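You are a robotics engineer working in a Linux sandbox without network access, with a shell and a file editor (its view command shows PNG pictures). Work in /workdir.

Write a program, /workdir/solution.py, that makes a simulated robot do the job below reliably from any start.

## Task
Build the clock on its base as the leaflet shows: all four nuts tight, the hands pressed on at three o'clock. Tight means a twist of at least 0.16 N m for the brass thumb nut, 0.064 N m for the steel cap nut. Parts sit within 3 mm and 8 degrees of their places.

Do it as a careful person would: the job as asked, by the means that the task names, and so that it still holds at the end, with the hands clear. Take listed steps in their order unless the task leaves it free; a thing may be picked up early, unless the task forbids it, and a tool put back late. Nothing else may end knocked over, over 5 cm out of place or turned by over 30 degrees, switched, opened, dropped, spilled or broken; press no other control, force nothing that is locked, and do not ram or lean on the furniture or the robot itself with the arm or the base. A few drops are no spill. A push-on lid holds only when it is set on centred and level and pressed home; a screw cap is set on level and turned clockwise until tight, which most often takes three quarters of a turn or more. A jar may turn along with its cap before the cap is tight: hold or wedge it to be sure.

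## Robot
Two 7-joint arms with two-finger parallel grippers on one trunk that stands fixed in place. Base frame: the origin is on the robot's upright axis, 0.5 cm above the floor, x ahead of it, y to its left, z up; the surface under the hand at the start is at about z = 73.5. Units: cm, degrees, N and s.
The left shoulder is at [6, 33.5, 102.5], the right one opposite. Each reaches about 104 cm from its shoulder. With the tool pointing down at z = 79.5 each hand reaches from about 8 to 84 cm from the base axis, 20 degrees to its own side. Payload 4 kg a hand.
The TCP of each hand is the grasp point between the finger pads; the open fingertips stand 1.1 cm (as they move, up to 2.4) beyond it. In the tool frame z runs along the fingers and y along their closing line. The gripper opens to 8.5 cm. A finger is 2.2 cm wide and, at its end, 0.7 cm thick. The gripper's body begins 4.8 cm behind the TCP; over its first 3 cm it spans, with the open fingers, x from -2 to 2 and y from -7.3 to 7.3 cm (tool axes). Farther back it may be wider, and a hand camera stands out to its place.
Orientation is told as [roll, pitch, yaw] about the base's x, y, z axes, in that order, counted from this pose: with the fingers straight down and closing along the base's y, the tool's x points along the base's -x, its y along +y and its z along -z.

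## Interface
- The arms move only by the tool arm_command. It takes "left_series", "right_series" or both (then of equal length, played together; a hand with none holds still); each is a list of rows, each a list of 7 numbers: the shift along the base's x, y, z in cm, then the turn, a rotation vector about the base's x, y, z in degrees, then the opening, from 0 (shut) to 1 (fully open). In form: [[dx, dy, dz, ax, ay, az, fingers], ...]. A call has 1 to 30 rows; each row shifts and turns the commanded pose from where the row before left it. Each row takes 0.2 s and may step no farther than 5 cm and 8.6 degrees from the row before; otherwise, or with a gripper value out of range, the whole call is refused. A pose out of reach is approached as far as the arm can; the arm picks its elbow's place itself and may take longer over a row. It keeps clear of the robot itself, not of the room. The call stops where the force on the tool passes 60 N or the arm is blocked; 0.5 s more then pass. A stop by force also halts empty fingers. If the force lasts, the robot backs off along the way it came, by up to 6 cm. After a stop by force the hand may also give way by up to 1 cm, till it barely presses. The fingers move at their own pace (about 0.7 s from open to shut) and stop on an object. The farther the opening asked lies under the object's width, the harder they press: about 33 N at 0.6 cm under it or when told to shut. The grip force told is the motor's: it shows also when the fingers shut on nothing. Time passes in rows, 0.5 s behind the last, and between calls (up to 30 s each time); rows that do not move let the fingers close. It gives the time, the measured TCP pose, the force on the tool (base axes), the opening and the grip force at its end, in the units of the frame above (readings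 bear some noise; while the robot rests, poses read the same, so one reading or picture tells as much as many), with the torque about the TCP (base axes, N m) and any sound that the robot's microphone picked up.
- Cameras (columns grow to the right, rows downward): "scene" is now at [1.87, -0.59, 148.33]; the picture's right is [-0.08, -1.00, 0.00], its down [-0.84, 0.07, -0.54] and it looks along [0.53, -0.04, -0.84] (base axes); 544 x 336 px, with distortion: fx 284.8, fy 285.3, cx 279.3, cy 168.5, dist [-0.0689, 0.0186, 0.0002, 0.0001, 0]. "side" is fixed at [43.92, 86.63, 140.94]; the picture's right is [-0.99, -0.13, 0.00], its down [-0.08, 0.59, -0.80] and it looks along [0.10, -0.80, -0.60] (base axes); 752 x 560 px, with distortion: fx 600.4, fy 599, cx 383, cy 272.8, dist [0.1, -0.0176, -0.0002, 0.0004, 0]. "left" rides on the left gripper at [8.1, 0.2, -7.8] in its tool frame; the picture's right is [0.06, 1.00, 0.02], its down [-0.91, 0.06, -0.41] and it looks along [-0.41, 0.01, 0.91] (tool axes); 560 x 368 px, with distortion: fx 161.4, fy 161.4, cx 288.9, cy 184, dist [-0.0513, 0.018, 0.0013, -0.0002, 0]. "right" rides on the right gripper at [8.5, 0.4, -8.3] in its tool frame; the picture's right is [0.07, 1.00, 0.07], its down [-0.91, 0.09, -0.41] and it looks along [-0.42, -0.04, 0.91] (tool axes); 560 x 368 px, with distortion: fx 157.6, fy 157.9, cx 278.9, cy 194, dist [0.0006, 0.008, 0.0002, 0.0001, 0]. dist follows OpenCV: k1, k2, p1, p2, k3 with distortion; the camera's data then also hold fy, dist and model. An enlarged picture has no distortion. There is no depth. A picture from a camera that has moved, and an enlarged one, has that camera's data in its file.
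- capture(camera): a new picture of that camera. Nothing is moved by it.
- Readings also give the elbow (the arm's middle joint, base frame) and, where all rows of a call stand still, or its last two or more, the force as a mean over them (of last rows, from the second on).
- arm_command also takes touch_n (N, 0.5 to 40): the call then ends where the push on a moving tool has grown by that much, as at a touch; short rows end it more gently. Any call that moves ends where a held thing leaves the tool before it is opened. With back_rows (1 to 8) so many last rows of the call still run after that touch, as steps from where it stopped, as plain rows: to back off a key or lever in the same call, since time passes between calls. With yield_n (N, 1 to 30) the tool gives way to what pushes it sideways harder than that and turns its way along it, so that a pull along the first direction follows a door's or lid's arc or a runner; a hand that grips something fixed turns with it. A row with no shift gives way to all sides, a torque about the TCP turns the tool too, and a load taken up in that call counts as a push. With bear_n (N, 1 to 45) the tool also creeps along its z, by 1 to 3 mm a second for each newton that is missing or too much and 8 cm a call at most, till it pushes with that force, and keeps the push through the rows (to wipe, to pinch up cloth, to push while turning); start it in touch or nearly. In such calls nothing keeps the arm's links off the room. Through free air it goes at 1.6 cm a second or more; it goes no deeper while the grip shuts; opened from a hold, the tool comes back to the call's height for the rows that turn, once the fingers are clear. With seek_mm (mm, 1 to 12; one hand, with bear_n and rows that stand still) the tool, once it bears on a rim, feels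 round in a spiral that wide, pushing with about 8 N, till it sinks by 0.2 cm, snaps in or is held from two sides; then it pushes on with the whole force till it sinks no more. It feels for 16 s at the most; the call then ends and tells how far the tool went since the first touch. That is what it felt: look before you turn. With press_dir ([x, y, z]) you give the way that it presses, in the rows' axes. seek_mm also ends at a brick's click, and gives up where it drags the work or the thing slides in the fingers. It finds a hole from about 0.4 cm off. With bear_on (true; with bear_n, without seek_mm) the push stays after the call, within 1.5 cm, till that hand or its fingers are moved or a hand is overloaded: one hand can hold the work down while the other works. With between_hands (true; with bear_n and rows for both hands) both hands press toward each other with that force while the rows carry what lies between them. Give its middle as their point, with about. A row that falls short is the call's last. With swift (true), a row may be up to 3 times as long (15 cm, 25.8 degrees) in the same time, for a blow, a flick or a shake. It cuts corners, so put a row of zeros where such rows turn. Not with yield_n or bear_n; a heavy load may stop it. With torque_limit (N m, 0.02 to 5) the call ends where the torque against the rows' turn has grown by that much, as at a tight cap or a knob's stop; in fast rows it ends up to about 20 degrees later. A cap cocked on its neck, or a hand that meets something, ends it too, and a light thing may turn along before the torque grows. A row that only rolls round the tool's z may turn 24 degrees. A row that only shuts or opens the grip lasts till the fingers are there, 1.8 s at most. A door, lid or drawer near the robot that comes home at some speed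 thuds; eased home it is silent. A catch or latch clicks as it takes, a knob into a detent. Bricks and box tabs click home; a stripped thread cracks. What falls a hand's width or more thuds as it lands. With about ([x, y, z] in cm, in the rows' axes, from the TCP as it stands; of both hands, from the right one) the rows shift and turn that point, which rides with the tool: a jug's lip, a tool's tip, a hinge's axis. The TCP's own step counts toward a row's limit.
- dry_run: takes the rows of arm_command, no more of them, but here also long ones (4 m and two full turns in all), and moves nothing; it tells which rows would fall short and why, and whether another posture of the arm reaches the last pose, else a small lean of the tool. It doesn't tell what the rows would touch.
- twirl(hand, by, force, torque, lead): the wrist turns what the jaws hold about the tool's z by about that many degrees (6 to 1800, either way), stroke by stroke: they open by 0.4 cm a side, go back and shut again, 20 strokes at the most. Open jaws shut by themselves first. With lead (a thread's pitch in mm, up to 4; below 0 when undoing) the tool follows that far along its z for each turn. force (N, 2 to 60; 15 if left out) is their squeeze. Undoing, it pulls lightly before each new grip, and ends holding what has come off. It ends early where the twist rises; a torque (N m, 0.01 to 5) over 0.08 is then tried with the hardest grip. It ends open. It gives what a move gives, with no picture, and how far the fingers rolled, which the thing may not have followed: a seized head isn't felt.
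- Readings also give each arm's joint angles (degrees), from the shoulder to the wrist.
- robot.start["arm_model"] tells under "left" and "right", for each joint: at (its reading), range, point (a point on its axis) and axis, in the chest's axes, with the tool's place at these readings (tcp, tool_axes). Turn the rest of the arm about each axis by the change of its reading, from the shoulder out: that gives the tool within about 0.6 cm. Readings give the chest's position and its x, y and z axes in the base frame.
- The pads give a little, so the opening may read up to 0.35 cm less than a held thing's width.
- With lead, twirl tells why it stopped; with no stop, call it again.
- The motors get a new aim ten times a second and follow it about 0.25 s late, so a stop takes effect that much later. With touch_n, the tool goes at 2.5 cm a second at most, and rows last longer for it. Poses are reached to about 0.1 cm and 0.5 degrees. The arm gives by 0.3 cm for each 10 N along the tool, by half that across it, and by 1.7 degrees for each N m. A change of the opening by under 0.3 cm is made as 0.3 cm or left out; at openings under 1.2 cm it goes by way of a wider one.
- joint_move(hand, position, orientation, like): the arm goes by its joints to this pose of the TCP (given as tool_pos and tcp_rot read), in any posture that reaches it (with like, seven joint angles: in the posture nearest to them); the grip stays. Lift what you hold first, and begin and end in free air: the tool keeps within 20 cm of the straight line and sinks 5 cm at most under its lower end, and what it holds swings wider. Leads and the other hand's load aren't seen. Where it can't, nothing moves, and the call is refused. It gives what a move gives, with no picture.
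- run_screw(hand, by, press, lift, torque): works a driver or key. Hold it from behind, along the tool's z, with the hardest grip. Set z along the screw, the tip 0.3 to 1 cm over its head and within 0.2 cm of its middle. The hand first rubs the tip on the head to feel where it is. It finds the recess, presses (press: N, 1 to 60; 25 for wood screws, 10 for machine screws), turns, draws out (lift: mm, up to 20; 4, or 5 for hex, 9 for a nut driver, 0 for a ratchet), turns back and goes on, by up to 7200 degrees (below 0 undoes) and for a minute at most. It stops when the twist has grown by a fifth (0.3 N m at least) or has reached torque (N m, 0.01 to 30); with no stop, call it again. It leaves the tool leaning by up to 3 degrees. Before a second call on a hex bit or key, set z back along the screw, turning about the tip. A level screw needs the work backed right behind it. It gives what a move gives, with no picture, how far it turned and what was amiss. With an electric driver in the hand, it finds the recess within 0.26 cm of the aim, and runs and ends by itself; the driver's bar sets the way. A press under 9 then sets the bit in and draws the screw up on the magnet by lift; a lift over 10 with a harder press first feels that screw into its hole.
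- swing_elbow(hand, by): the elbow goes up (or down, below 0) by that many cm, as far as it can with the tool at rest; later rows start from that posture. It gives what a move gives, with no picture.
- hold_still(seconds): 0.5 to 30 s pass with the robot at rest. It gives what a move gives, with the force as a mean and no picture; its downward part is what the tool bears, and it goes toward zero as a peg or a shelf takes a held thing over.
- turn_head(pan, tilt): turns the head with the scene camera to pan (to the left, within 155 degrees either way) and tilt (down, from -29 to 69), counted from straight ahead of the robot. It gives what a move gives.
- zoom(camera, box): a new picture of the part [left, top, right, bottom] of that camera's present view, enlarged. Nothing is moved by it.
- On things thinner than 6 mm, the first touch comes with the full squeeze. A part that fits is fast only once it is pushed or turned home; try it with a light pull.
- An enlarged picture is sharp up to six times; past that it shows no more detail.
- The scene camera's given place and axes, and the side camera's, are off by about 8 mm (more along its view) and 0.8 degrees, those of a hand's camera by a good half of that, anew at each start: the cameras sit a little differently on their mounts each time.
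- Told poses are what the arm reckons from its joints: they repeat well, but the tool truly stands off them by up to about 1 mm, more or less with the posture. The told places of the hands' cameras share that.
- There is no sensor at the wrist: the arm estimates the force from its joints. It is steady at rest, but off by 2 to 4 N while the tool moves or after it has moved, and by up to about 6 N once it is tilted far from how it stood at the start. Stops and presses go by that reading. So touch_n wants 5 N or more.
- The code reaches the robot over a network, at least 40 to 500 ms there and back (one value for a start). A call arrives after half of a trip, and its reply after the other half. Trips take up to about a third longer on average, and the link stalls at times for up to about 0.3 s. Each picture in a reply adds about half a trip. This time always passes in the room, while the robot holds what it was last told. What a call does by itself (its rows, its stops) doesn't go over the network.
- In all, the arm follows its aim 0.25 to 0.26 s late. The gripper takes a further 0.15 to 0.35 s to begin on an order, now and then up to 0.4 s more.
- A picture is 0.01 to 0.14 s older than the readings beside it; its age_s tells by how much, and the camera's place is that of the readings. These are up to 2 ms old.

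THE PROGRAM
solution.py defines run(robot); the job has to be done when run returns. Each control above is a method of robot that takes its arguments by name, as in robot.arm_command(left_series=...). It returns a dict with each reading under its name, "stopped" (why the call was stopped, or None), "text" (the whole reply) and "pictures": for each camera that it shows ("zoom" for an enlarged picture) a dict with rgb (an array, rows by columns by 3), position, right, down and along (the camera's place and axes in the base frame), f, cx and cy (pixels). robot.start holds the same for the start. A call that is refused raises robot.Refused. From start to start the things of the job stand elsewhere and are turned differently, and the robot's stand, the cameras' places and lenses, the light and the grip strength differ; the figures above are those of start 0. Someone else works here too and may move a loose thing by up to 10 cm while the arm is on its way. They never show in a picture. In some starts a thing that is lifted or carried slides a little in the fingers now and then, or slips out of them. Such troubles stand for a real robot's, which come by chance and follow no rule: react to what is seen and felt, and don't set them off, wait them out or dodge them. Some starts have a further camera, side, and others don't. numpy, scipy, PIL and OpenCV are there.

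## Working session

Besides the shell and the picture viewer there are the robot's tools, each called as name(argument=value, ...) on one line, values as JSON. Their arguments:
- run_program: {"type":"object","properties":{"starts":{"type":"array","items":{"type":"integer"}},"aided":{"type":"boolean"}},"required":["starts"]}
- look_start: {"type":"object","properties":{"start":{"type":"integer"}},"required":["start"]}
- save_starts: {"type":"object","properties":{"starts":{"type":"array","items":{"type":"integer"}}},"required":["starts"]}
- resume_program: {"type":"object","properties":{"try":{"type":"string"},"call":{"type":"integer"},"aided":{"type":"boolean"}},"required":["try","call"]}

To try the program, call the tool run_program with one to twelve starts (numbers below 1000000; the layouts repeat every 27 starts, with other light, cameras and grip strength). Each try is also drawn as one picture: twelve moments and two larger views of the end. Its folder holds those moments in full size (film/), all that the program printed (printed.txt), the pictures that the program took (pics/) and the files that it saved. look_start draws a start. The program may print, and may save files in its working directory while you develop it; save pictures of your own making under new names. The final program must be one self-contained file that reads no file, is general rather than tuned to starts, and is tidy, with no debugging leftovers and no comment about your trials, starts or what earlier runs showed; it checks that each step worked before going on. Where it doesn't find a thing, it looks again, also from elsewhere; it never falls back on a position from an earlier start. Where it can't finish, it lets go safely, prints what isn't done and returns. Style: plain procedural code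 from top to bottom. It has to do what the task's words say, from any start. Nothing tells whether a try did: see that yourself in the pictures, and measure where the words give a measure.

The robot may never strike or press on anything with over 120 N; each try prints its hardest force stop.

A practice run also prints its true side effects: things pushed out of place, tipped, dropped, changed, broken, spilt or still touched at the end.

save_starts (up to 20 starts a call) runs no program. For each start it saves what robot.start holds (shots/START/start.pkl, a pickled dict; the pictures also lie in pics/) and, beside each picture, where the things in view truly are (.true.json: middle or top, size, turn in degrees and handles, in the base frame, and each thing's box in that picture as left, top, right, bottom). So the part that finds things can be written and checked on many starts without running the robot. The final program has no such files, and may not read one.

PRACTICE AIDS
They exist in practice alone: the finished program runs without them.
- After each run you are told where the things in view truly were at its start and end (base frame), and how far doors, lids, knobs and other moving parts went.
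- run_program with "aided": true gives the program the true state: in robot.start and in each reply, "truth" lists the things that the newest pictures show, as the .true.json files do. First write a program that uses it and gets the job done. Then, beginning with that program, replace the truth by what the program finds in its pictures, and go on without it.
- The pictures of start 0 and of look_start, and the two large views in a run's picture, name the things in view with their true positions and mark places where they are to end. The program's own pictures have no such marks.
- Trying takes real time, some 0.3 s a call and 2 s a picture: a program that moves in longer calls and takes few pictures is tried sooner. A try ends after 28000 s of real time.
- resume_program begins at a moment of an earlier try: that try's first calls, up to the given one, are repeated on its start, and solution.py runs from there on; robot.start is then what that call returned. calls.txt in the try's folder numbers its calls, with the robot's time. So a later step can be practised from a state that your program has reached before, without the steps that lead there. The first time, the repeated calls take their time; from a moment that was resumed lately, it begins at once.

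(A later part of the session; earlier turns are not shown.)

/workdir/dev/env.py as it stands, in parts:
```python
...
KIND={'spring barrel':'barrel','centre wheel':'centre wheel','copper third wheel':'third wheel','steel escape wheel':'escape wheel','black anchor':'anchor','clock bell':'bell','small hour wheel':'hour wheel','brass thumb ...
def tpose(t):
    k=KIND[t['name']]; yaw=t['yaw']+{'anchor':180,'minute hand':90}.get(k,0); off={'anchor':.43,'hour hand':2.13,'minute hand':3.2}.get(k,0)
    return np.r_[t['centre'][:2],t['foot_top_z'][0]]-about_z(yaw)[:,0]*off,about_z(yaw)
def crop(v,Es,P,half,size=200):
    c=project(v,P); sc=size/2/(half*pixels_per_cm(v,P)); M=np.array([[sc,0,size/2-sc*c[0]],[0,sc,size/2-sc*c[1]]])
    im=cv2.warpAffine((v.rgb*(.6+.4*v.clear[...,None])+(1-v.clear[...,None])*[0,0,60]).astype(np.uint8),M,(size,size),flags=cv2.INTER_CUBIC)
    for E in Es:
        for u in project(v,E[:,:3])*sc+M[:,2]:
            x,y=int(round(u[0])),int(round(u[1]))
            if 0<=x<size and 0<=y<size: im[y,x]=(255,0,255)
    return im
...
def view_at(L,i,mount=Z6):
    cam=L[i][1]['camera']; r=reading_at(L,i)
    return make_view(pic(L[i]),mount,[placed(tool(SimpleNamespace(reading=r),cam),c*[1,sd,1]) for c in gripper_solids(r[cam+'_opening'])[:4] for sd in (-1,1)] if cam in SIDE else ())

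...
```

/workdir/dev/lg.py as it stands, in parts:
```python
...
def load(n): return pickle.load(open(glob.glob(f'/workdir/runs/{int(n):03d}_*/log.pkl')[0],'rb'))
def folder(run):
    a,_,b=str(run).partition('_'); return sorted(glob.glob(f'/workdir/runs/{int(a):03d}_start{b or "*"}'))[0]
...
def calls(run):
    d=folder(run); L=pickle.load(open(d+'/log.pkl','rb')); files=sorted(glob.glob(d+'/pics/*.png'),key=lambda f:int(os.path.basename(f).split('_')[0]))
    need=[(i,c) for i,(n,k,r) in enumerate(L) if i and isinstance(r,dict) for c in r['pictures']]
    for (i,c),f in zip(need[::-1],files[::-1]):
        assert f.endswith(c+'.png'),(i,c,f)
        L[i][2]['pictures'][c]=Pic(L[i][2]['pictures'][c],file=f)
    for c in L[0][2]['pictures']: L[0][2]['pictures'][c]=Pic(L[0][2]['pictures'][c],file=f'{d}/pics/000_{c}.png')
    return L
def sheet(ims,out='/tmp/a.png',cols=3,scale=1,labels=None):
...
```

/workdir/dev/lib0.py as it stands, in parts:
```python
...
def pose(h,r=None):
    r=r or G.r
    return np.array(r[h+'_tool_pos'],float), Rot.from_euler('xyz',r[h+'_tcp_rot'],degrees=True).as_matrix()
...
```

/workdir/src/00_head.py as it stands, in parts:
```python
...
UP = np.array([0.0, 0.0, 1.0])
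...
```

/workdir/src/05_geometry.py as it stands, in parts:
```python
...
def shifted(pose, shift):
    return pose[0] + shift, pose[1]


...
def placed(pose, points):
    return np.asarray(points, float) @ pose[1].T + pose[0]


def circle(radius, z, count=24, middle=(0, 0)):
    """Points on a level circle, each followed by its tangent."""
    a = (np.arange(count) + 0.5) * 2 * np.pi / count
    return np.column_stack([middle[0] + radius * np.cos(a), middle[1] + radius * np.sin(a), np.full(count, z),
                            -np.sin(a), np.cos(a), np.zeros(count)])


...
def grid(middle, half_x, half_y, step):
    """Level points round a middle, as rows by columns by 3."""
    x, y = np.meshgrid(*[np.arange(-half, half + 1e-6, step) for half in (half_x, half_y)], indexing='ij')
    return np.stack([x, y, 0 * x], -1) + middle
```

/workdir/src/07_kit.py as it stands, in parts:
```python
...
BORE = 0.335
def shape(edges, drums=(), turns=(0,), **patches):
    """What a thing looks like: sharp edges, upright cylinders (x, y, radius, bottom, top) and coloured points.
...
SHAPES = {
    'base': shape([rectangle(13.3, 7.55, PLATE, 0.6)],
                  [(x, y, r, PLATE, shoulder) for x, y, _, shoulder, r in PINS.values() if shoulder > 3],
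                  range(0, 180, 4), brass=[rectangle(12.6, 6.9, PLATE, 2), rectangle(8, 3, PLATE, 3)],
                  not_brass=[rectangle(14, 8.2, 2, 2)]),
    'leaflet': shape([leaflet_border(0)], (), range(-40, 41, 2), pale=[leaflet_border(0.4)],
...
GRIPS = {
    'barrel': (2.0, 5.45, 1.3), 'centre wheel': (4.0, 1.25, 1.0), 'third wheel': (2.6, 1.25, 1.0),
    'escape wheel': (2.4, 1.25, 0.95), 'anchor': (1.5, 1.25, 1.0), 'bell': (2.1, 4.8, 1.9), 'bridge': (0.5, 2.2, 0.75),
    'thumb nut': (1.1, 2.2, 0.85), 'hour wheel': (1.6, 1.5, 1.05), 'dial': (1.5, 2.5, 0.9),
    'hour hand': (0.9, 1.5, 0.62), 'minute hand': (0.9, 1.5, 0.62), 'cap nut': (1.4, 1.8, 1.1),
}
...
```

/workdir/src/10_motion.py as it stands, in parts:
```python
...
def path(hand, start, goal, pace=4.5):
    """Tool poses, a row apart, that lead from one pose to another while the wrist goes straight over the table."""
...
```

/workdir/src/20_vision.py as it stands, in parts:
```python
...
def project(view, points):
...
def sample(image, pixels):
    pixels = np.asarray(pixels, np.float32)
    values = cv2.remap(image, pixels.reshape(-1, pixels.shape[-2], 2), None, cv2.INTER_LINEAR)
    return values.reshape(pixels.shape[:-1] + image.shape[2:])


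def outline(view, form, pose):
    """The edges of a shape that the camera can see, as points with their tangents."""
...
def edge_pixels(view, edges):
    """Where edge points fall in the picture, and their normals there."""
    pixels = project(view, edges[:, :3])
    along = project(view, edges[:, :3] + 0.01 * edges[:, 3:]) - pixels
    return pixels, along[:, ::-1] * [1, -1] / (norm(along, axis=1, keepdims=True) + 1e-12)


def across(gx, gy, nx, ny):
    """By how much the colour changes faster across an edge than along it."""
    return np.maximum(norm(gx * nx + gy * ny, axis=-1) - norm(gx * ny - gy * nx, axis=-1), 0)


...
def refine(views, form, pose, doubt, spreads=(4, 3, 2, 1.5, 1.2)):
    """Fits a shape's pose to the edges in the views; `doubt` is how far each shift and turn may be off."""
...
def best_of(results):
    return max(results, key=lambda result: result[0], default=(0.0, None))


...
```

run_program(starts=[56,59,64], aided=true)

```text
start 56: the program ran to its end; ended at 253 s after 209 calls; force stops 0; side effects: none; picture: runs/013_start56/film.png
truly, at the start (base frame, cm): clock base middle [73.5, -14.8, 79.5], turned -86.0 degrees; spring barrel middle [59.7, 24.1, 74.2], turned 56.0 degrees; centre wheel middle [78.8, 10.2, 76.2], turned 23.0 degrees; copper third wheel middle [90.0, 22.4, 74.5], turned -35.0 degrees; steel escape wheel middle [77.8, 21.6, 75.4], turned 6.0 degrees; black anchor middle [60.5, -27.3, 74.0], turned -47.0 degrees; brass bridge middle [54.4, -11.5, 74.7], turned 71.0 degrees; clock bell middle [57.7, 8.8, 74.3], turned 88.0 degrees; small hour wheel middle [69.5, 10.3, 74.0], turned -32.0 degrees; dial ring middle [76.4, -40.3, 74.0], turned -95.0 degrees; brass thumb nut middle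 [60.8, -41.6, 73.8], turned -59.0 degrees; brass thumb nut middle [67.3, 39.2, 73.8], turned 104.0 degrees; brass thumb nut middle [52.4, -30.8, 73.8], turned 47.0 degrees; short hour hand middle [58.0, -52.9, 73.7], turned 17.0 degrees; long minute hand middle [77.0, -51.6, 73.7], turned -85.0 degrees; steel cap nut middle [53.6, -34.5, 73.9], turned 127.0 degrees
truly, at the end (base frame, cm): clock base middle [73.5, -14.8, 79.5], turned -86.0 degrees; spring barrel middle [59.7, 24.1, 74.2], turned 56.0 degrees; centre wheel middle [78.8, 10.2, 76.2], turned 23.0 degrees; copper third wheel middle [90.0, 22.4, 74.5], turned -35.0 degrees; steel escape wheel middle [77.8, 21.6, 75.4], turned 6.0 degrees; black anchor middle [60.5, -27.3, 74.0], turned -47.0 degrees; brass bridge middle [54.4, -11.5, 74.7], turned 71.0 degrees; clock bell middle [57.7, 8.8, 74.3], turned 88.0 degrees; small hour wheel middle [69.5, 10.3, 74.0], turned -32.0 degrees; dial ring middle [76.4, -40.3, 74.0], turned -95.0 degrees; brass thumb nut middle [60.8, -41.6, 73.8], turned -59.0 degrees; brass thumb nut middle [67.3, 39.2, 73.8], turned 104.0 degrees; brass thumb nut middle [52.4, -30.8, 73.8], turned 47.0 degrees; short hour hand middle [58.0, -52.9, 73.7], turned 17.0 degrees; long minute hand middle [77.0, -51.6, 73.7], turned -85.0 degrees; steel cap nut middle [53.6, -34.5, 73.9], turned 127.0 degrees

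start 59: the program ran to its end; ended at 269 s after 197 calls; force stops 0; side effects: none; picture: runs/013_start59/film.png
truly, at the start (base frame, cm): clock base middle [78.2, -9.7, 79.6], turned -112.0 degrees; spring barrel middle [61.7, 20.0, 74.3], turned -16.0 degrees; centre wheel middle [87.8, 18.7, 75.3], turned 13.0 degrees; copper third wheel middle [66.3, 31.5, 74.6], turned 170.0 degrees; steel escape wheel middle [58.1, 28.5, 74.5], turned -75.0 degrees; black anchor middle [54.0, -37.7, 74.1], turned 95.0 degrees; brass bridge middle [53.7, -8.9, 74.8], turned 81.0 degrees; clock bell middle [71.3, 19.1, 74.4], turned 69.0 degrees; small hour wheel middle [75.1, 36.6, 74.1], turned 176.0 degrees; dial ring middle [73.4, -36.2, 74.1], turned -85.0 degrees; brass thumb nut middle [55.2, -26.7, 73.9], turned -35.0 degrees; brass thumb nut middle [49.8, -28.1, 73.9], turned 106.0 degrees; brass thumb nut middle [60.5, -46.6, 73.9], turned -30.0 degrees; short hour hand middle [61.6, -38.2, 73.8], turned 84.0 degrees; long minute hand middle [46.1, -49.0, 73.8], turned 67.0 degrees; steel cap nut middle [55.1, 7.9, 74.0], turned -86.0 degrees
truly, at the end (base frame, cm): clock base middle [78.2, -9.7, 79.6], turned -112.0 degrees; spring barrel middle [61.7, 20.0, 74.3], turned -16.0 degrees; centre wheel middle [87.8, 18.7, 75.3], turned 13.0 degrees; copper third wheel middle [66.3, 31.5, 74.6], turned 170.0 degrees; steel escape wheel middle [58.1, 28.5, 74.5], turned -75.0 degrees; black anchor middle [54.0, -37.7, 74.1], turned 95.0 degrees; brass bridge middle [53.7, -8.9, 74.8], turned 81.0 degrees; clock bell middle [71.3, 19.1, 74.4], turned 69.0 degrees; small hour wheel middle [75.1, 36.6, 74.1], turned 176.0 degrees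; dial ring middle [73.4, -36.2, 74.1], turned -85.0 degrees; brass thumb nut middle [55.2, -26.7, 73.9], turned -35.0 degrees; brass thumb nut middle [49.8, -28.1, 73.9], turned 106.0 degrees; brass thumb nut middle [60.5, -46.6, 73.9], turned -30.0 degrees; short hour hand middle [61.6, -38.2, 73.8], turned 84.0 degrees; long minute hand middle [46.1, -49.0, 73.8], turned 67.0 degrees; steel cap nut middle [55.1, 7.9, 74.0], turned -86.0 degrees

start 64: the program ran to its end; ended at 348 s after 232 calls; force stops 0; side effects: none; picture: runs/013_start64/film.png
truly, at the start (base frame, cm): clock base middle [70.6, -6.0, 79.6], turned -83.0 degrees; spring barrel middle [69.3, 46.3, 74.3], turned -135.0 degrees; centre wheel middle [87.9, 24.9, 75.3], turned -53.0 degrees; copper third wheel middle [76.0, 17.7, 75.6], turned 113.0 degrees; steel escape wheel middle [66.5, 38.9, 74.5], turned 144.0 degrees; black anchor middle [53.6, -40.3, 74.1], turned -33.0 degrees; brass bridge middle [48.8, -5.5, 74.8], turned -84.0 degrees; clock bell middle [62.0, 21.5, 74.4], turned 50.0 degrees; small hour wheel middle [54.8, 34.2, 74.1], turned 130.0 degrees; dial ring middle [67.9, -35.1, 74.1], turned -69.0 degrees; brass thumb nut middle [46.7, -20.5, 73.9], turned -171.0 degrees; brass thumb nut middle [54.5, -29.7, 73.9], turned -84.0 degrees; brass thumb nut middle [44.3, -34.6, 73.9], turned -82.0 degrees; short hour hand middle [44.2, -51.6, 73.8], turned -170.0 degrees; long minute hand middle [65.6, -48.3, 73.8], turned 68.0 degrees; steel cap nut middle [52.4, 10.3, 74.0], turned -159.0 degrees
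truly, at the end (base frame, cm): clock base middle [70.6, -6.0, 79.6], turned -83.0 degrees; spring barrel middle [69.3, 46.3, 74.3], turned -135.0 degrees; centre wheel middle [87.9, 24.9, 75.3], turned -53.0 degrees; copper third wheel middle [76.0, 17.7, 75.6], turned 113.0 degrees; steel escape wheel middle [66.5, 38.9, 74.5], turned 144.0 degrees; black anchor middle [53.6, -40.3, 74.1], turned -33.0 degrees; brass bridge middle [48.8, -5.5, 74.8], turned -84.0 degrees; clock bell middle [62.0, 21.5, 74.4], turned 50.0 degrees; small hour wheel middle [54.8, 34.2, 74.1], turned 130.0 degrees; dial ring middle [67.9, -35.1, 74.1], turned -69.0 degrees; brass thumb nut middle [46.7, -20.5, 73.9], turned -171.0 degrees; brass thumb nut middle [54.5, -29.7, 73.9], turned -84.0 degrees; brass thumb nut middle [44.3, -34.6, 73.9], turned -82.0 degrees; short hour hand middle [44.2, -51.6, 73.8], turned -170.0 degrees; long minute hand middle [65.6, -48.3, 73.8], turned 68.0 degrees; steel cap nut middle [52.4, 10.3, 74.0], turned -159.0 degrees
```

```bash
cd /workdir && cat runs/013_start56/notes.txt | cut -c1-150; grep -h "inspect\|>>\|Error\|base\|calls" runs/013_start{59,64}/notes.txt | cut -c1-150
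```

```text
#21 t26 calibrate left 12 [ 0.02 -0.   -0.02  0.27 -0.18 -0.06] [ 73.24 -14.86  73.33] [0.01 0.01]
#27 t31 calibrate left 12 [ 0.17 -0.06 -0.07  0.29 -0.12 -0.2 ] [ 73.43 -14.83  73.37] [0.01 0.02]
#35 t35 calibrate left 10 [ 0.06  0.02 -0.06  0.29 -0.07 -0.54] [ 73.35 -14.75  73.37] [0.01 0.02]
#43 t39 calibrate left 11 [ 0.17 -0.03  0.12  0.3  -0.06 -0.29] [ 73.41 -14.87  73.22] [0.02 0.03]
#51 t43 calibrate left 12 [ 0.15 -0.03  0.14  0.32 -0.   -0.29] [ 73.42 -14.87  73.22] [0.01 0.03]
#51 t43 base off [-0.08 -0.07  0.02] -0.1 tilt 0
#60 t56 calibrate right 11 [ 0.02 -0.    0.01 -0.21  0.22  0.08] [ 74.05 -14.92  73.71] [0.01 0.01]
#67 t60 calibrate right 11 [ 0.59 -0.02  0.16 -0.27  0.33 -0.1 ] [ 73.46 -14.86  73.53] [0.01 0.02]
#81 t67 calibrate right 11 [ 0.52 -0.06  0.48 -0.27  0.3  -0.09] [ 73.56 -14.8   73.21] [0.01 0.02]
#89 t71 calibrate right 11 [ 0.52 -0.04  0.47 -0.23  0.31  0.05] [ 73.55 -14.81  73.2 ] [0.02 0.03]
#97 t79 calibrate right 11 [ 0.52 -0.03  0.46 -0.23  0.31 -0.01] [ 73.55 -14.81  73.21] [0.02 0.03]
#97 t79 base off [ 0.05 -0.01  0.01] -0.0 tilt 0
#118 t87 survey barrel 0.57 [59.67 23.98 73.21] off [-0.03 -0.12  0.01]  tilt 0
#118 t87 survey centre wheel 0.65 [79.92 10.34 73.21] off [ 1.12  0.14 -0.99]  tilt 0
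#118 t87 survey third wheel 0.57 [90.08 22.45 73.21] off [0.08 0.05 0.01]  tilt 0
#118 t87 survey hour wheel 0.74 [69.5  10.28 73.21] off [-0.   -0.02  0.01]  tilt 0
#118 t87 survey minute hand 0.78 [ 73.81 -51.76  73.21] off [0.   0.12 0.01] -1.0 tilt 0
#118 t87 survey hour hand 0.78 [ 55.98 -53.39  73.21] off [0.02 0.13 0.01] -1.0 tilt 0
#118 t87 survey anchor 0.73 [ 60.8  -27.56  73.21] off [0.01 0.06 0.01] -1.0 tilt 0
#118 t87 survey thumb nut 0.77 [ 52.41 -30.78  73.21] off [0.01 0.02 0.01]  tilt 0
#118 t87 survey thumb nut 0.74 [ 60.82 -41.51  73.21] off [0.02 0.09 0.01]  tilt 0
#118 t87 survey thumb nut 0.72 [67.29 39.27 73.21] off [-0.01  0.07  0.01]  tilt 0
#118 t87 survey escape wheel 0.54 [78.92 21.85 73.21] off [ 1.12  0.25 -0.99]  tilt 0
#118 t87 survey bell 0.55 [57.72  8.75 73.21] off [ 0.02 -0.05  0.01]  tilt 0
#118 t87 survey cap nut 0.68 [ 53.6  -34.44  73.21] off [0.   0.06 0.01]  tilt 0
#118 t87 barrel left 3.2 [50. 32.  0.]
#120 t125 spot barrel 0.44 off [ 0.08 -0.06  0.01]  tilt 0
#124 t129 inspect barrel 0.48 off [ 0.13 -0.06  0.29]  tilt 0 lean 2.8
#124 t129 centre wheel left 2.5 [-40.  32.   0.]
#126 t133 spot centre wheel 0.47 off [ 0.18 -0.3  -0.99]  tilt 0
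#130 t137 inspect centre wheel 0.3 off [ 0.1   0.03 -1.45]  tilt 0 lean 3.3
#130 t137 third wheel left 3.8 [20. 42. -0.]
#132 t140 spot third wheel 0.7 off [-0.03 -0.08  0.01]  tilt 0
#136 t144 inspect third wheel 0.41 off [-0.07 -0.07  0.92]  tilt 0 lean 0.6
#136 t144 thumb nut left 3.5 [80. 42.  0.]
#138 t147 spot thumb nut 0.82 off [ 0.01 -0.02  0.01]  tilt 0
#142 t151 inspect thumb nut 0.59 off [ 0.   -0.03  0.04]  tilt 0 lean 0.7
#142 t151 escape wheel left 3.4 [-70.  42.   0.]
#144 t156 spot escape wheel 0.35 off [-0.02 -0.65 -0.99]  tilt 0
#148 t161 inspect escape wheel 0.31 off [-0.07 -0.23  0.71]  tilt 0 lean 2.9
#148 t161 bridge right 2.7 [71.11 -0.   -0.  ]
#151 t171 spot bridge 0.35 off [0.06 0.   0.01] 0.1 tilt 0
#155 t175 inspect bridge 0.85 off [ 0.02 -0.   -0.01] 0.2 tilt 0 lean 0.7
#155 t175 dial right 0.1 [-44.5   0.    0. ]
#157 t180 spot dial 0.86 off [ 0.13 -0.02  0.  ] 0.5 tilt 0
#161 t184 inspect dial 0.82 off [ 0.12 -0.02 -0.11] 0.5 tilt 0 lean 0.3
#161 t184 hour wheel right 1.6 [30. 22. -0.]
#163 t188 spot hour wheel 0.52 off [ 0.06 -0.04  0.01]  tilt 0
#167 t193 inspect hour wheel 0.53 off [0.04 0.   0.09]  tilt 0 lean 0.2
#167 t193 minute hand right 0.8 [-6. 12. -0.]
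#169 t197 spot minute hand 0.76 off [ 0.07 -0.07  0.01] -0.2 tilt 0
#173 t201 inspect minute hand 0.7 off [ 0.09 -0.05 -0.07] -0.1 tilt 0 lean 0.5
#173 t201 hour hand right 0.8 [46. -0.  0.]
#175 t204 spot hour hand 0.79 off [ 0.12 -0.07  0.01] -0.5 tilt 0
#179 t209 inspect hour hand 0.7 off [ 0.07 -0.01 -0.08] -0.8 tilt 0 lean 1.5
#179 t209 anchor right 0.8 [-48.  -0.   0.]
#181 t213 spot anchor 0.71 off [0.08 0.06 0.01] 0.5 tilt 0
#185 t217 inspect anchor 0.38 off [ 0.28 -0.17  0.29] 0.5 tilt 0 lean 1.4
#185 t217 thumb nut right 0.2 [80. -0.  0.]
#187 t222 spot thumb nut 0.83 off [ 0.04 -0.    0.01]  tilt 0
#191 t226 inspect thumb nut 0.63 off [-0.    0.01 -0.  ]  tilt 0 lean 0.4
#191 t226 thumb nut right 0.2 [-80.  -0.   0.]
#193 t232 spot thumb nut 0.83 off [0.06 0.03 0.01]  tilt 0
#197 t236 inspect thumb nut 0.71 off [ 0.04  0.03 -0.01]  tilt 0 lean 0.5
#197 t236 bell right 1.4 [10. 22.  0.]
#199 t241 spot bell 0.61 off [0.13 0.06 0.01]  tilt 0
#203 t245 inspect bell 0.45 off [0.17 0.04 0.07]  tilt 0 lean 1.9
#203 t245 cap nut right 0.7 [-30.  -0.   0.]
#205 t248 spot cap nut 0.6 off [0.11 0.04 0.01]  tilt 0
#209 t253 inspect cap nut 0.65 off [ 0.11  0.03 -0.02]  tilt 0 lean 0.4
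#209 t253 calls 209 real 215 cpu 46
#50 t52 base off [-0.04  0.05 -0.  ] 0.1 tilt 0
#87 t87 base off [ 0.02 -0.06  0.02] 0.0 tilt 0
#112 t140 inspect barrel 0.41 off [ 0.04 -0.01  0.61]  tilt 0 lean 1.8
#118 t148 inspect centre wheel 0.51 off [ 0.07  0.   -0.  ]  tilt 0 lean 1.1
#124 t157 inspect third wheel 0.36 off [0.09 0.15 0.67]  tilt 0 lean 2.2
#130 t164 inspect hour wheel 0.53 off [ 0.03 -0.01 -0.03]  tilt 0 lean 0.4
#136 t172 inspect bell 0.39 off [-0.01  0.02  0.44]  tilt 0 lean 0.9
#143 t188 inspect bridge 0.9 off [ 0.01 -0.11 -0.  ] -0.1 tilt 0 lean 0.3
#149 t197 inspect dial 0.81 off [-0.03 -0.17 -0.07] 0.5 tilt 0 lean 0.3
#155 t206 inspect minute hand 0.81 off [-0.   -0.15 -0.01] 0.1 tilt 0 lean 0.7
#161 t216 inspect hour hand 0.73 off [-0.03 -0.08  0.02] -0.5 tilt 0 lean 1.2
#167 t223 inspect anchor 0.69 off [ 0.04 -0.22  0.09] -0.5 tilt 0 lean 2.4
#173 t234 inspect thumb nut 0.74 off [-0.02 -0.16 -0.04]  tilt 0 lean 1.1
#179 t242 inspect thumb nut 0.74 off [-0.02 -0.12  0.01]  tilt 0 lean 0.5
#185 t249 inspect thumb nut 0.75 off [-0.05 -0.1   0.01]  tilt 0 lean 0.5
#191 t260 inspect escape wheel 0.33 off [ 0.11  0.11 -0.39]  tilt 0 lean 3.8
#197 t268 inspect cap nut 0.66 off [ 0.03 -0.07  0.07]  tilt 0 lean 1.1
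#197 t268 calls 197 real 215 cpu 41
#65 t76 base off [-0.02  0.02 -0.05] -0.5 tilt 0
#115 t135 base off [-0.09 -0.   -0.06] -0.4 tilt 0
#147 t198 inspect barrel 0.24 off [0.16 0.28 0.51]  tilt 0 lean 1.5
#153 t208 inspect centre wheel 0.39 off [ 0.07 -0.04  0.58]  tilt 0 lean 0.5
#159 t218 inspect hour wheel 0.34 off [ 0.11 -0.3   0.69]  tilt 0 lean 2.1
#165 t228 inspect escape wheel 0.3 off [ 0.22  0.   -0.35]  tilt 0 lean 4.8
#171 t237 inspect bell 0.58 off [ 0.02 -0.02  0.08]  tilt 0 lean 0.1
#178 t254 inspect bridge 0.9 off [-0.06 -0.05  0.05] -179.9 tilt 0 lean 0.1
#184 t265 inspect dial 0.83 off [-0.04 -0.04 -0.05] 94.5 tilt 0 lean 0.5
#190 t276 inspect third wheel 0.37 off [0.05 0.11 0.73]  tilt 0 lean 1.9
#196 t288 inspect minute hand 0.7 off [-0.01 -0.04  0.06] 0.4 tilt 0 lean 0.8
#202 t300 inspect hour hand 0.76 off [-0.03 -0.04  0.06] 0.1 tilt 0 lean 0.9
#208 t310 inspect anchor 0.47 off [ 0.07 -0.06  0.18] -0.0 tilt 0 lean 2.5
#214 t319 inspect thumb nut 0.84 off [-0.02 -0.04  0.14]  tilt 0 lean 0.0
#220 t329 inspect thumb nut 0.82 off [-0.01 -0.03  0.09]  tilt 0 lean 0.4
#226 t337 inspect thumb nut 0.85 off [-0.02 -0.04  0.1 ]  tilt 0 lean 0.3
#232 t347 inspect cap nut 0.65 off [ 0.01 -0.07  0.07]  tilt 0 lean 0.7
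#232 t347 calls 232 real 263 cpu 43
```

```bash
cd /workdir && cat >> dev/env.py <<'E'
def kept(run): return pickle.load(open(folder(run)+'/kept.pkl','rb'))
def inspections(runs,kinds=None):
    for run in runs:
        L=calls(run)
        for n,tag,k in kept(run):
            if tag=='inspect' and (kinds is None or k[0] in kinds):
                idx=[i for i in range(n+1) if L[i][0] in('zoom','capture')][-2:]
                T=[tpose(t) for i in idx for t in L[i][2].get('truth',[]) if KIND.get(t['name'])==k[0]]
                yield SimpleNamespace(run=run,n=n,kind=k[0],pose=k[1],views=[view_at(L,i,k[2]) for i in idx],true=min(T,key=lambda t:norm(t[0]-k[1][0])) if T else None)
E
cat > /tmp/t.py <<'E'
import sys; sys.path.insert(0,'/workdir/dev')
from env import *
ims=[]
for run,kinds in (('13_59',['barrel','third wheel','escape wheel','bell']),('13_64',['centre wheel','hour wheel','anchor','cap nut'])):
  for I in inspections([run],kinds):
    f=SHAPES[I.kind]; r=norm(f.edges[:,:2],axis=1).max()+.5
    for v in I.views: ims.append(crop(v,[outline(v,f,I.true)],I.true[0]+UP*GRIPS[I.kind][0]/2,r,380))
sheet(ims,cols=4)
E
python3 /tmp/t.py
```

```text
(no output)
```

View /tmp/a.png

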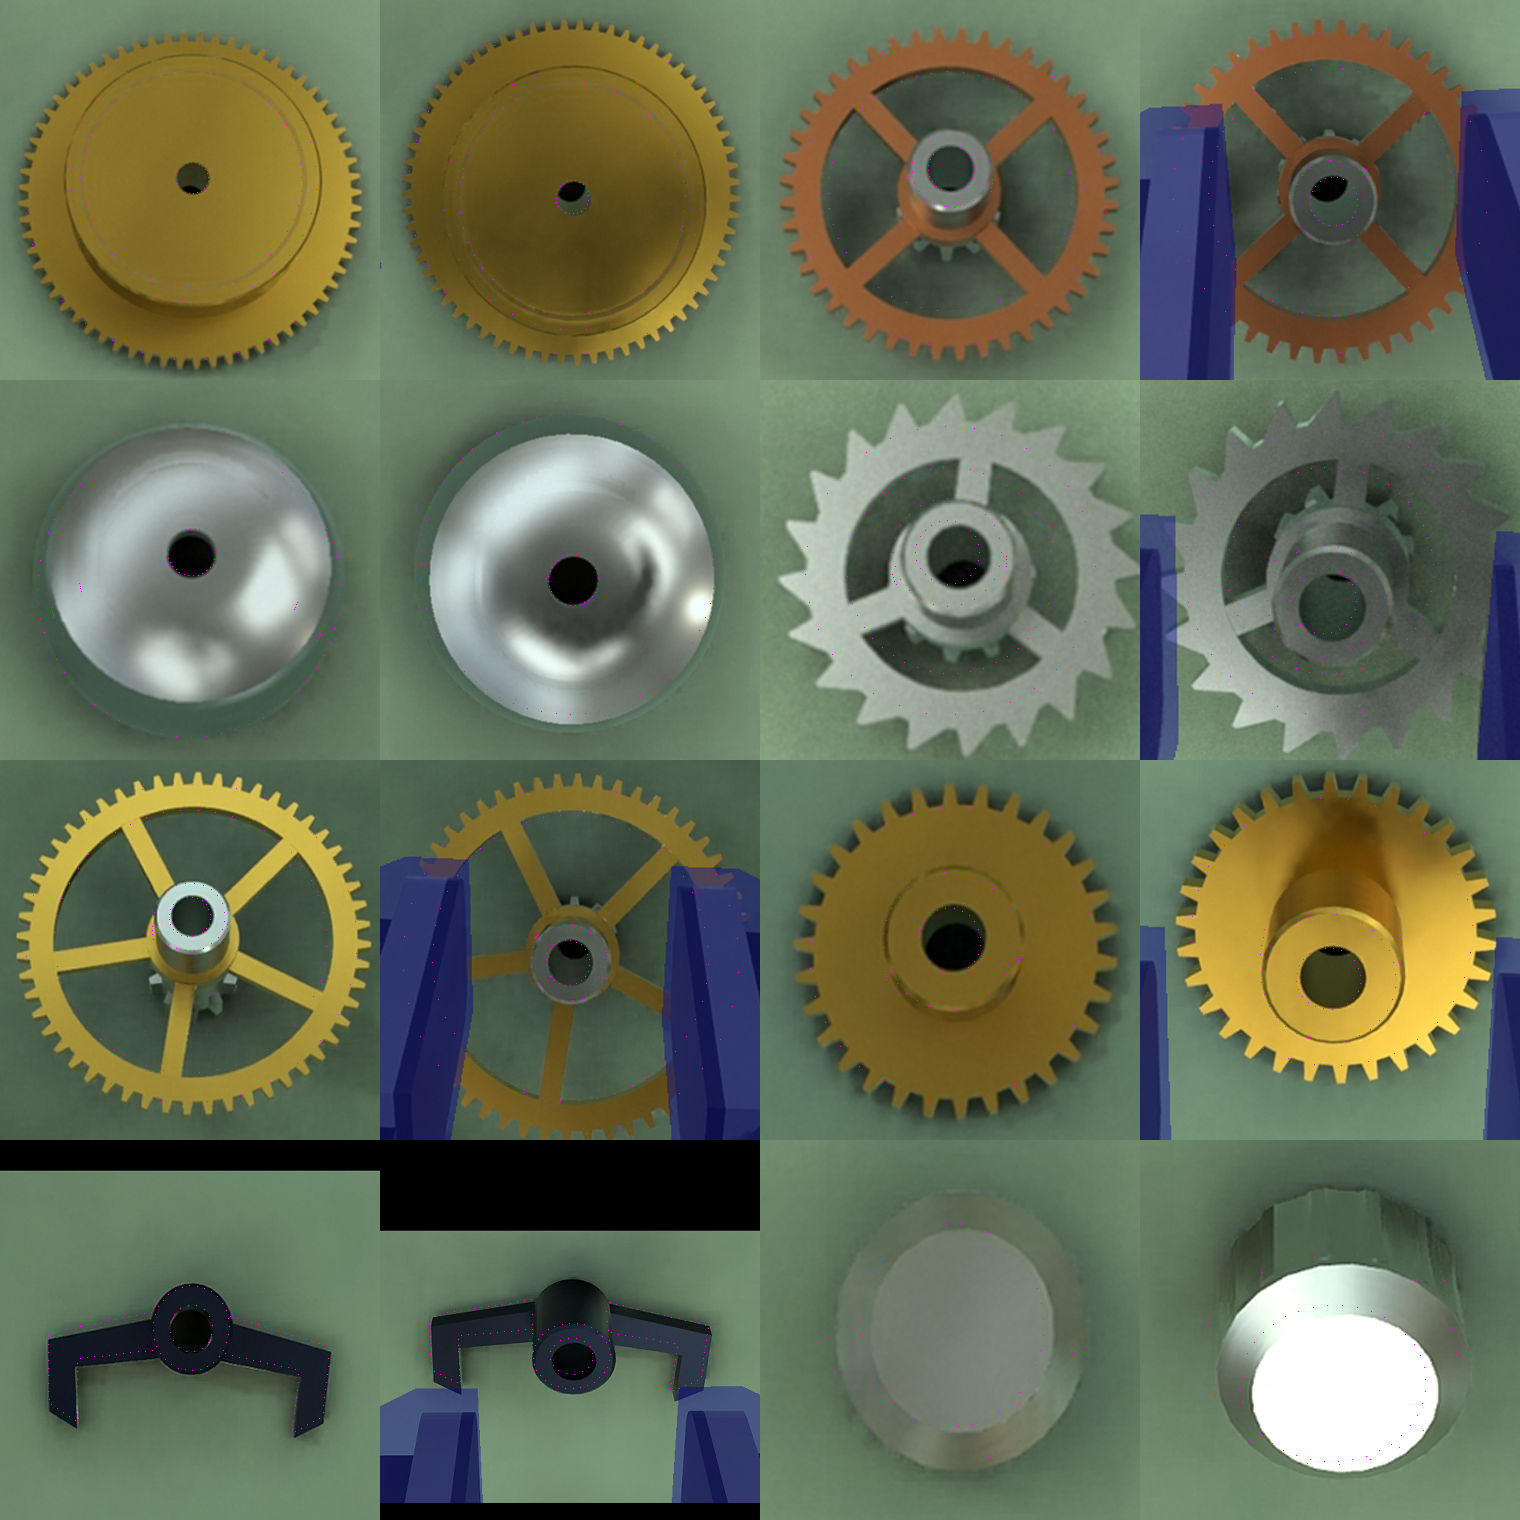

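```bash
cd /workdir && cat > dev/t_prof.py <<'E'
import sys; sys.path.insert(0,'/workdir/dev')
from env import *
from scipy.ndimage import maximum_filter, gaussian_filter
import collections
RUNS=['13_56','13_59','13_64']
H=collections.defaultdict(list); poses={}
for I in inspections(RUNS):
    if I.kind in('bridge','dial'): continue
    h=GRIPS[I.kind][0]; r0={'cap nut':.63,'bell':.355}.get(I.kind,BORE)
    f=shape([circle(r0,h,64)])
    sc,p=best_of(refine(I.views,f,shifted(I.true,[dx,dy,0]),[.2,.2,.2,1e-4,1e-4,1e-4],(6,4,3,2,1.5,1)) for dx in(-.08,0,.08) for dy in (-.08,0,.08))
    poses[I.run,I.n]=p
    R=np.arange(.2,norm(SHAPES[I.kind].edges[:,:2],axis=1).max()+.5 if len(SHAPES[I.kind].turns)==1 else 1.1,.01); Z=np.arange(-.2,h+.25,.025)
    for v in I.views:
        M=np.zeros((len(Z),len(R)))
        for i,z in enumerate(Z):
            E=np.vstack([circle(r,z,90) for r in R]); E=np.hstack([placed(p,E[:,:3]),E[:,3:]@p[1].T])
            px,n=edge_pixels(v,E); px=px.reshape(len(R),90,2); n=n.reshape(len(R),90,2)
            s=across(sample(v.gx,px),sample(v.gy,px),n[...,:1],n[...,1:]); M[i]=(s/(s+.15)).sum(1)/np.maximum(sample(v.clear,px).sum(1),30)
        H[I.kind].append((R,Z,M))
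pickle.dump(poses,open('/tmp/poses13.pkl','wb'))
for k,l in H.items():
    R,Z,_=l[0]; M=np.mean([m for _,_,m in l],0); pk=np.argwhere((M==maximum_filter(M,(9,7)))&(M>.13))
    print(k,' '.join(f'(r{R[j]:.2f} z{Z[i]:.2f} {M[i,j]:.2f})' for i,j in sorted(pk,key=lambda x:-M[tuple(x)])[:11]))
E
python3 dev/t_prof.py
```

```text
barrel (r0.34 z2.00 0.87) (r2.71 z1.92 0.66) (r2.63 z1.97 0.65) (r0.20 z1.10 0.56) (r2.39 z1.95 0.55) (r0.22 z0.85 0.54) (r2.27 z2.00 0.52) (r3.85 z0.30 0.50) (r3.55 z0.37 0.46) (r2.74 z0.67 0.44) (r2.75 z0.92 0.42)
centre wheel (r0.34 z3.97 0.88) (r0.62 z3.87 0.81) (r2.38 z2.57 0.76) (r0.66 z2.95 0.61) (r0.77 z2.75 0.59) (r0.74 z3.25 0.55) (r0.49 z3.30 0.48) (r0.52 z3.42 0.48) (r0.22 z1.10 0.47) (r2.76 z2.57 0.44) (r0.59 z2.02 0.40)
third wheel (r0.34 z2.57 0.85) (r0.62 z2.52 0.84) (r1.97 z1.22 0.70) (r0.64 z1.47 0.61) (r0.78 z1.35 0.59) (r0.78 z1.17 0.59) (r0.74 z1.87 0.56) (r0.37 z-0.10 0.51) (r0.32 z0.37 0.48) (r0.71 z0.70 0.46) (r0.71 z0.92 0.45)
thumb nut (r0.33 z1.10 0.92) (r1.11 z1.10 0.84) (r1.16 z0.10 0.55) (r0.33 z0.10 0.52) (r0.34 z-0.20 0.52) (r1.42 z0.62 0.28) (r0.76 z0.45 0.18) (r0.66 z0.27 0.14) (r0.89 z0.25 0.14)
escape wheel (r0.34 z2.40 0.85) (r1.29 z1.22 0.72) (r0.62 z2.35 0.66) (r0.56 z2.40 0.65) (r0.78 z1.32 0.59) (r0.73 z1.82 0.47) (r0.63 z1.37 0.47) (r0.32 z0.35 0.46) (r0.50 z1.77 0.42) (r0.21 z1.00 0.38) (r0.32 z1.12 0.38)
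hour wheel (r0.34 z1.57 0.91) (r0.75 z1.55 0.65) (r0.70 z1.57 0.62) (r1.85 z0.12 0.53) (r0.25 z0.80 0.50) (r0.27 z0.40 0.45) (r0.78 z0.47 0.41) (r1.56 z0.30 0.40) (r0.81 z0.80 0.38) (r0.72 z-0.13 0.33) (r0.65 z-0.10 0.32)
minute hand (r0.75 z0.82 0.87) (r0.34 z0.90 0.79) (r0.76 z0.12 0.59) (r0.33 z0.15 0.44) (r0.24 z-0.05 0.23)
hour hand (r0.75 z0.85 0.85) (r0.35 z0.90 0.78) (r0.77 z0.15 0.62) (r0.34 z0.12 0.56) (r0.59 z0.52 0.25) (r0.50 z1.12 0.18)
anchor (r0.34 z1.50 0.86) (r0.65 z1.45 0.79) (r0.66 z0.05 0.56) (r0.64 z1.02 0.55) (r0.35 z0.92 0.53) (r0.34 z0.47 0.46) (r0.33 z-0.00 0.46) (r0.65 z0.52 0.46) (r0.66 z0.37 0.46) (r0.46 z1.72 0.29) (r0.20 z0.67 0.23)
bell (r0.35 z2.10 0.92) (r2.10 z1.55 0.77) (r2.40 z0.87 0.45) (r2.40 z0.62 0.45) (r0.85 z1.47 0.39) (r0.87 z2.00 0.39) (r0.82 z1.05 0.38) (r2.53 z0.25 0.37) (r2.50 z0.02 0.37) (r0.80 z0.75 0.37) (r2.08 z-0.20 0.33)
cap nut (r0.65 z1.37 0.76) (r0.90 z1.10 0.63) (r0.67 z0.70 0.44) (r0.91 z0.75 0.39) (r0.95 z0.12 0.36) (r1.03 z0.80 0.30) (r1.00 z0.55 0.27) (r1.01 z1.35 0.27) (r1.15 z0.57 0.26) (r0.80 z-0.20 0.24) (r0.24 z-0.03 0.18)
```

```bash
cd /workdir && cat > /tmp/t.py <<'E'
import sys; sys.path.insert(0,'/workdir/dev')
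from env import *
P=pickle.load(open('/tmp/poses13.pkl','rb')); ims=[]
def ortho(v,p,z,hx,hy,st,cx=0,cy=0,g=.5):
    G=grid([cx,cy,z],hx,hy,st); im=np.clip(sample(v.rgb,project(v,placed(p,G))).astype(float)**.6*9.2,0,255).astype(np.uint8)
    m=(abs(G[...,0]/g-np.round(G[...,0]/g))<st/g/2)|(abs(G[...,1]/g-np.round(G[...,1]/g))<st/g/2); im[m]=im[m]*.7+[75,75,0]
    return im
for I in inspections(['13_64'],['anchor']):
    for v in I.views: ims.append(ortho(v,P[I.run,I.n],.45,1.5,3,.01,.5))
for I in inspections(['13_64'],['dial']):
    p=(I.pose[0],I.true[1])
    for v in I.views: ims.append(v.rgb[:,:601])
sheet(ims,cols=2)
E
python3 /tmp/t.py
```

```text
(no output)
```

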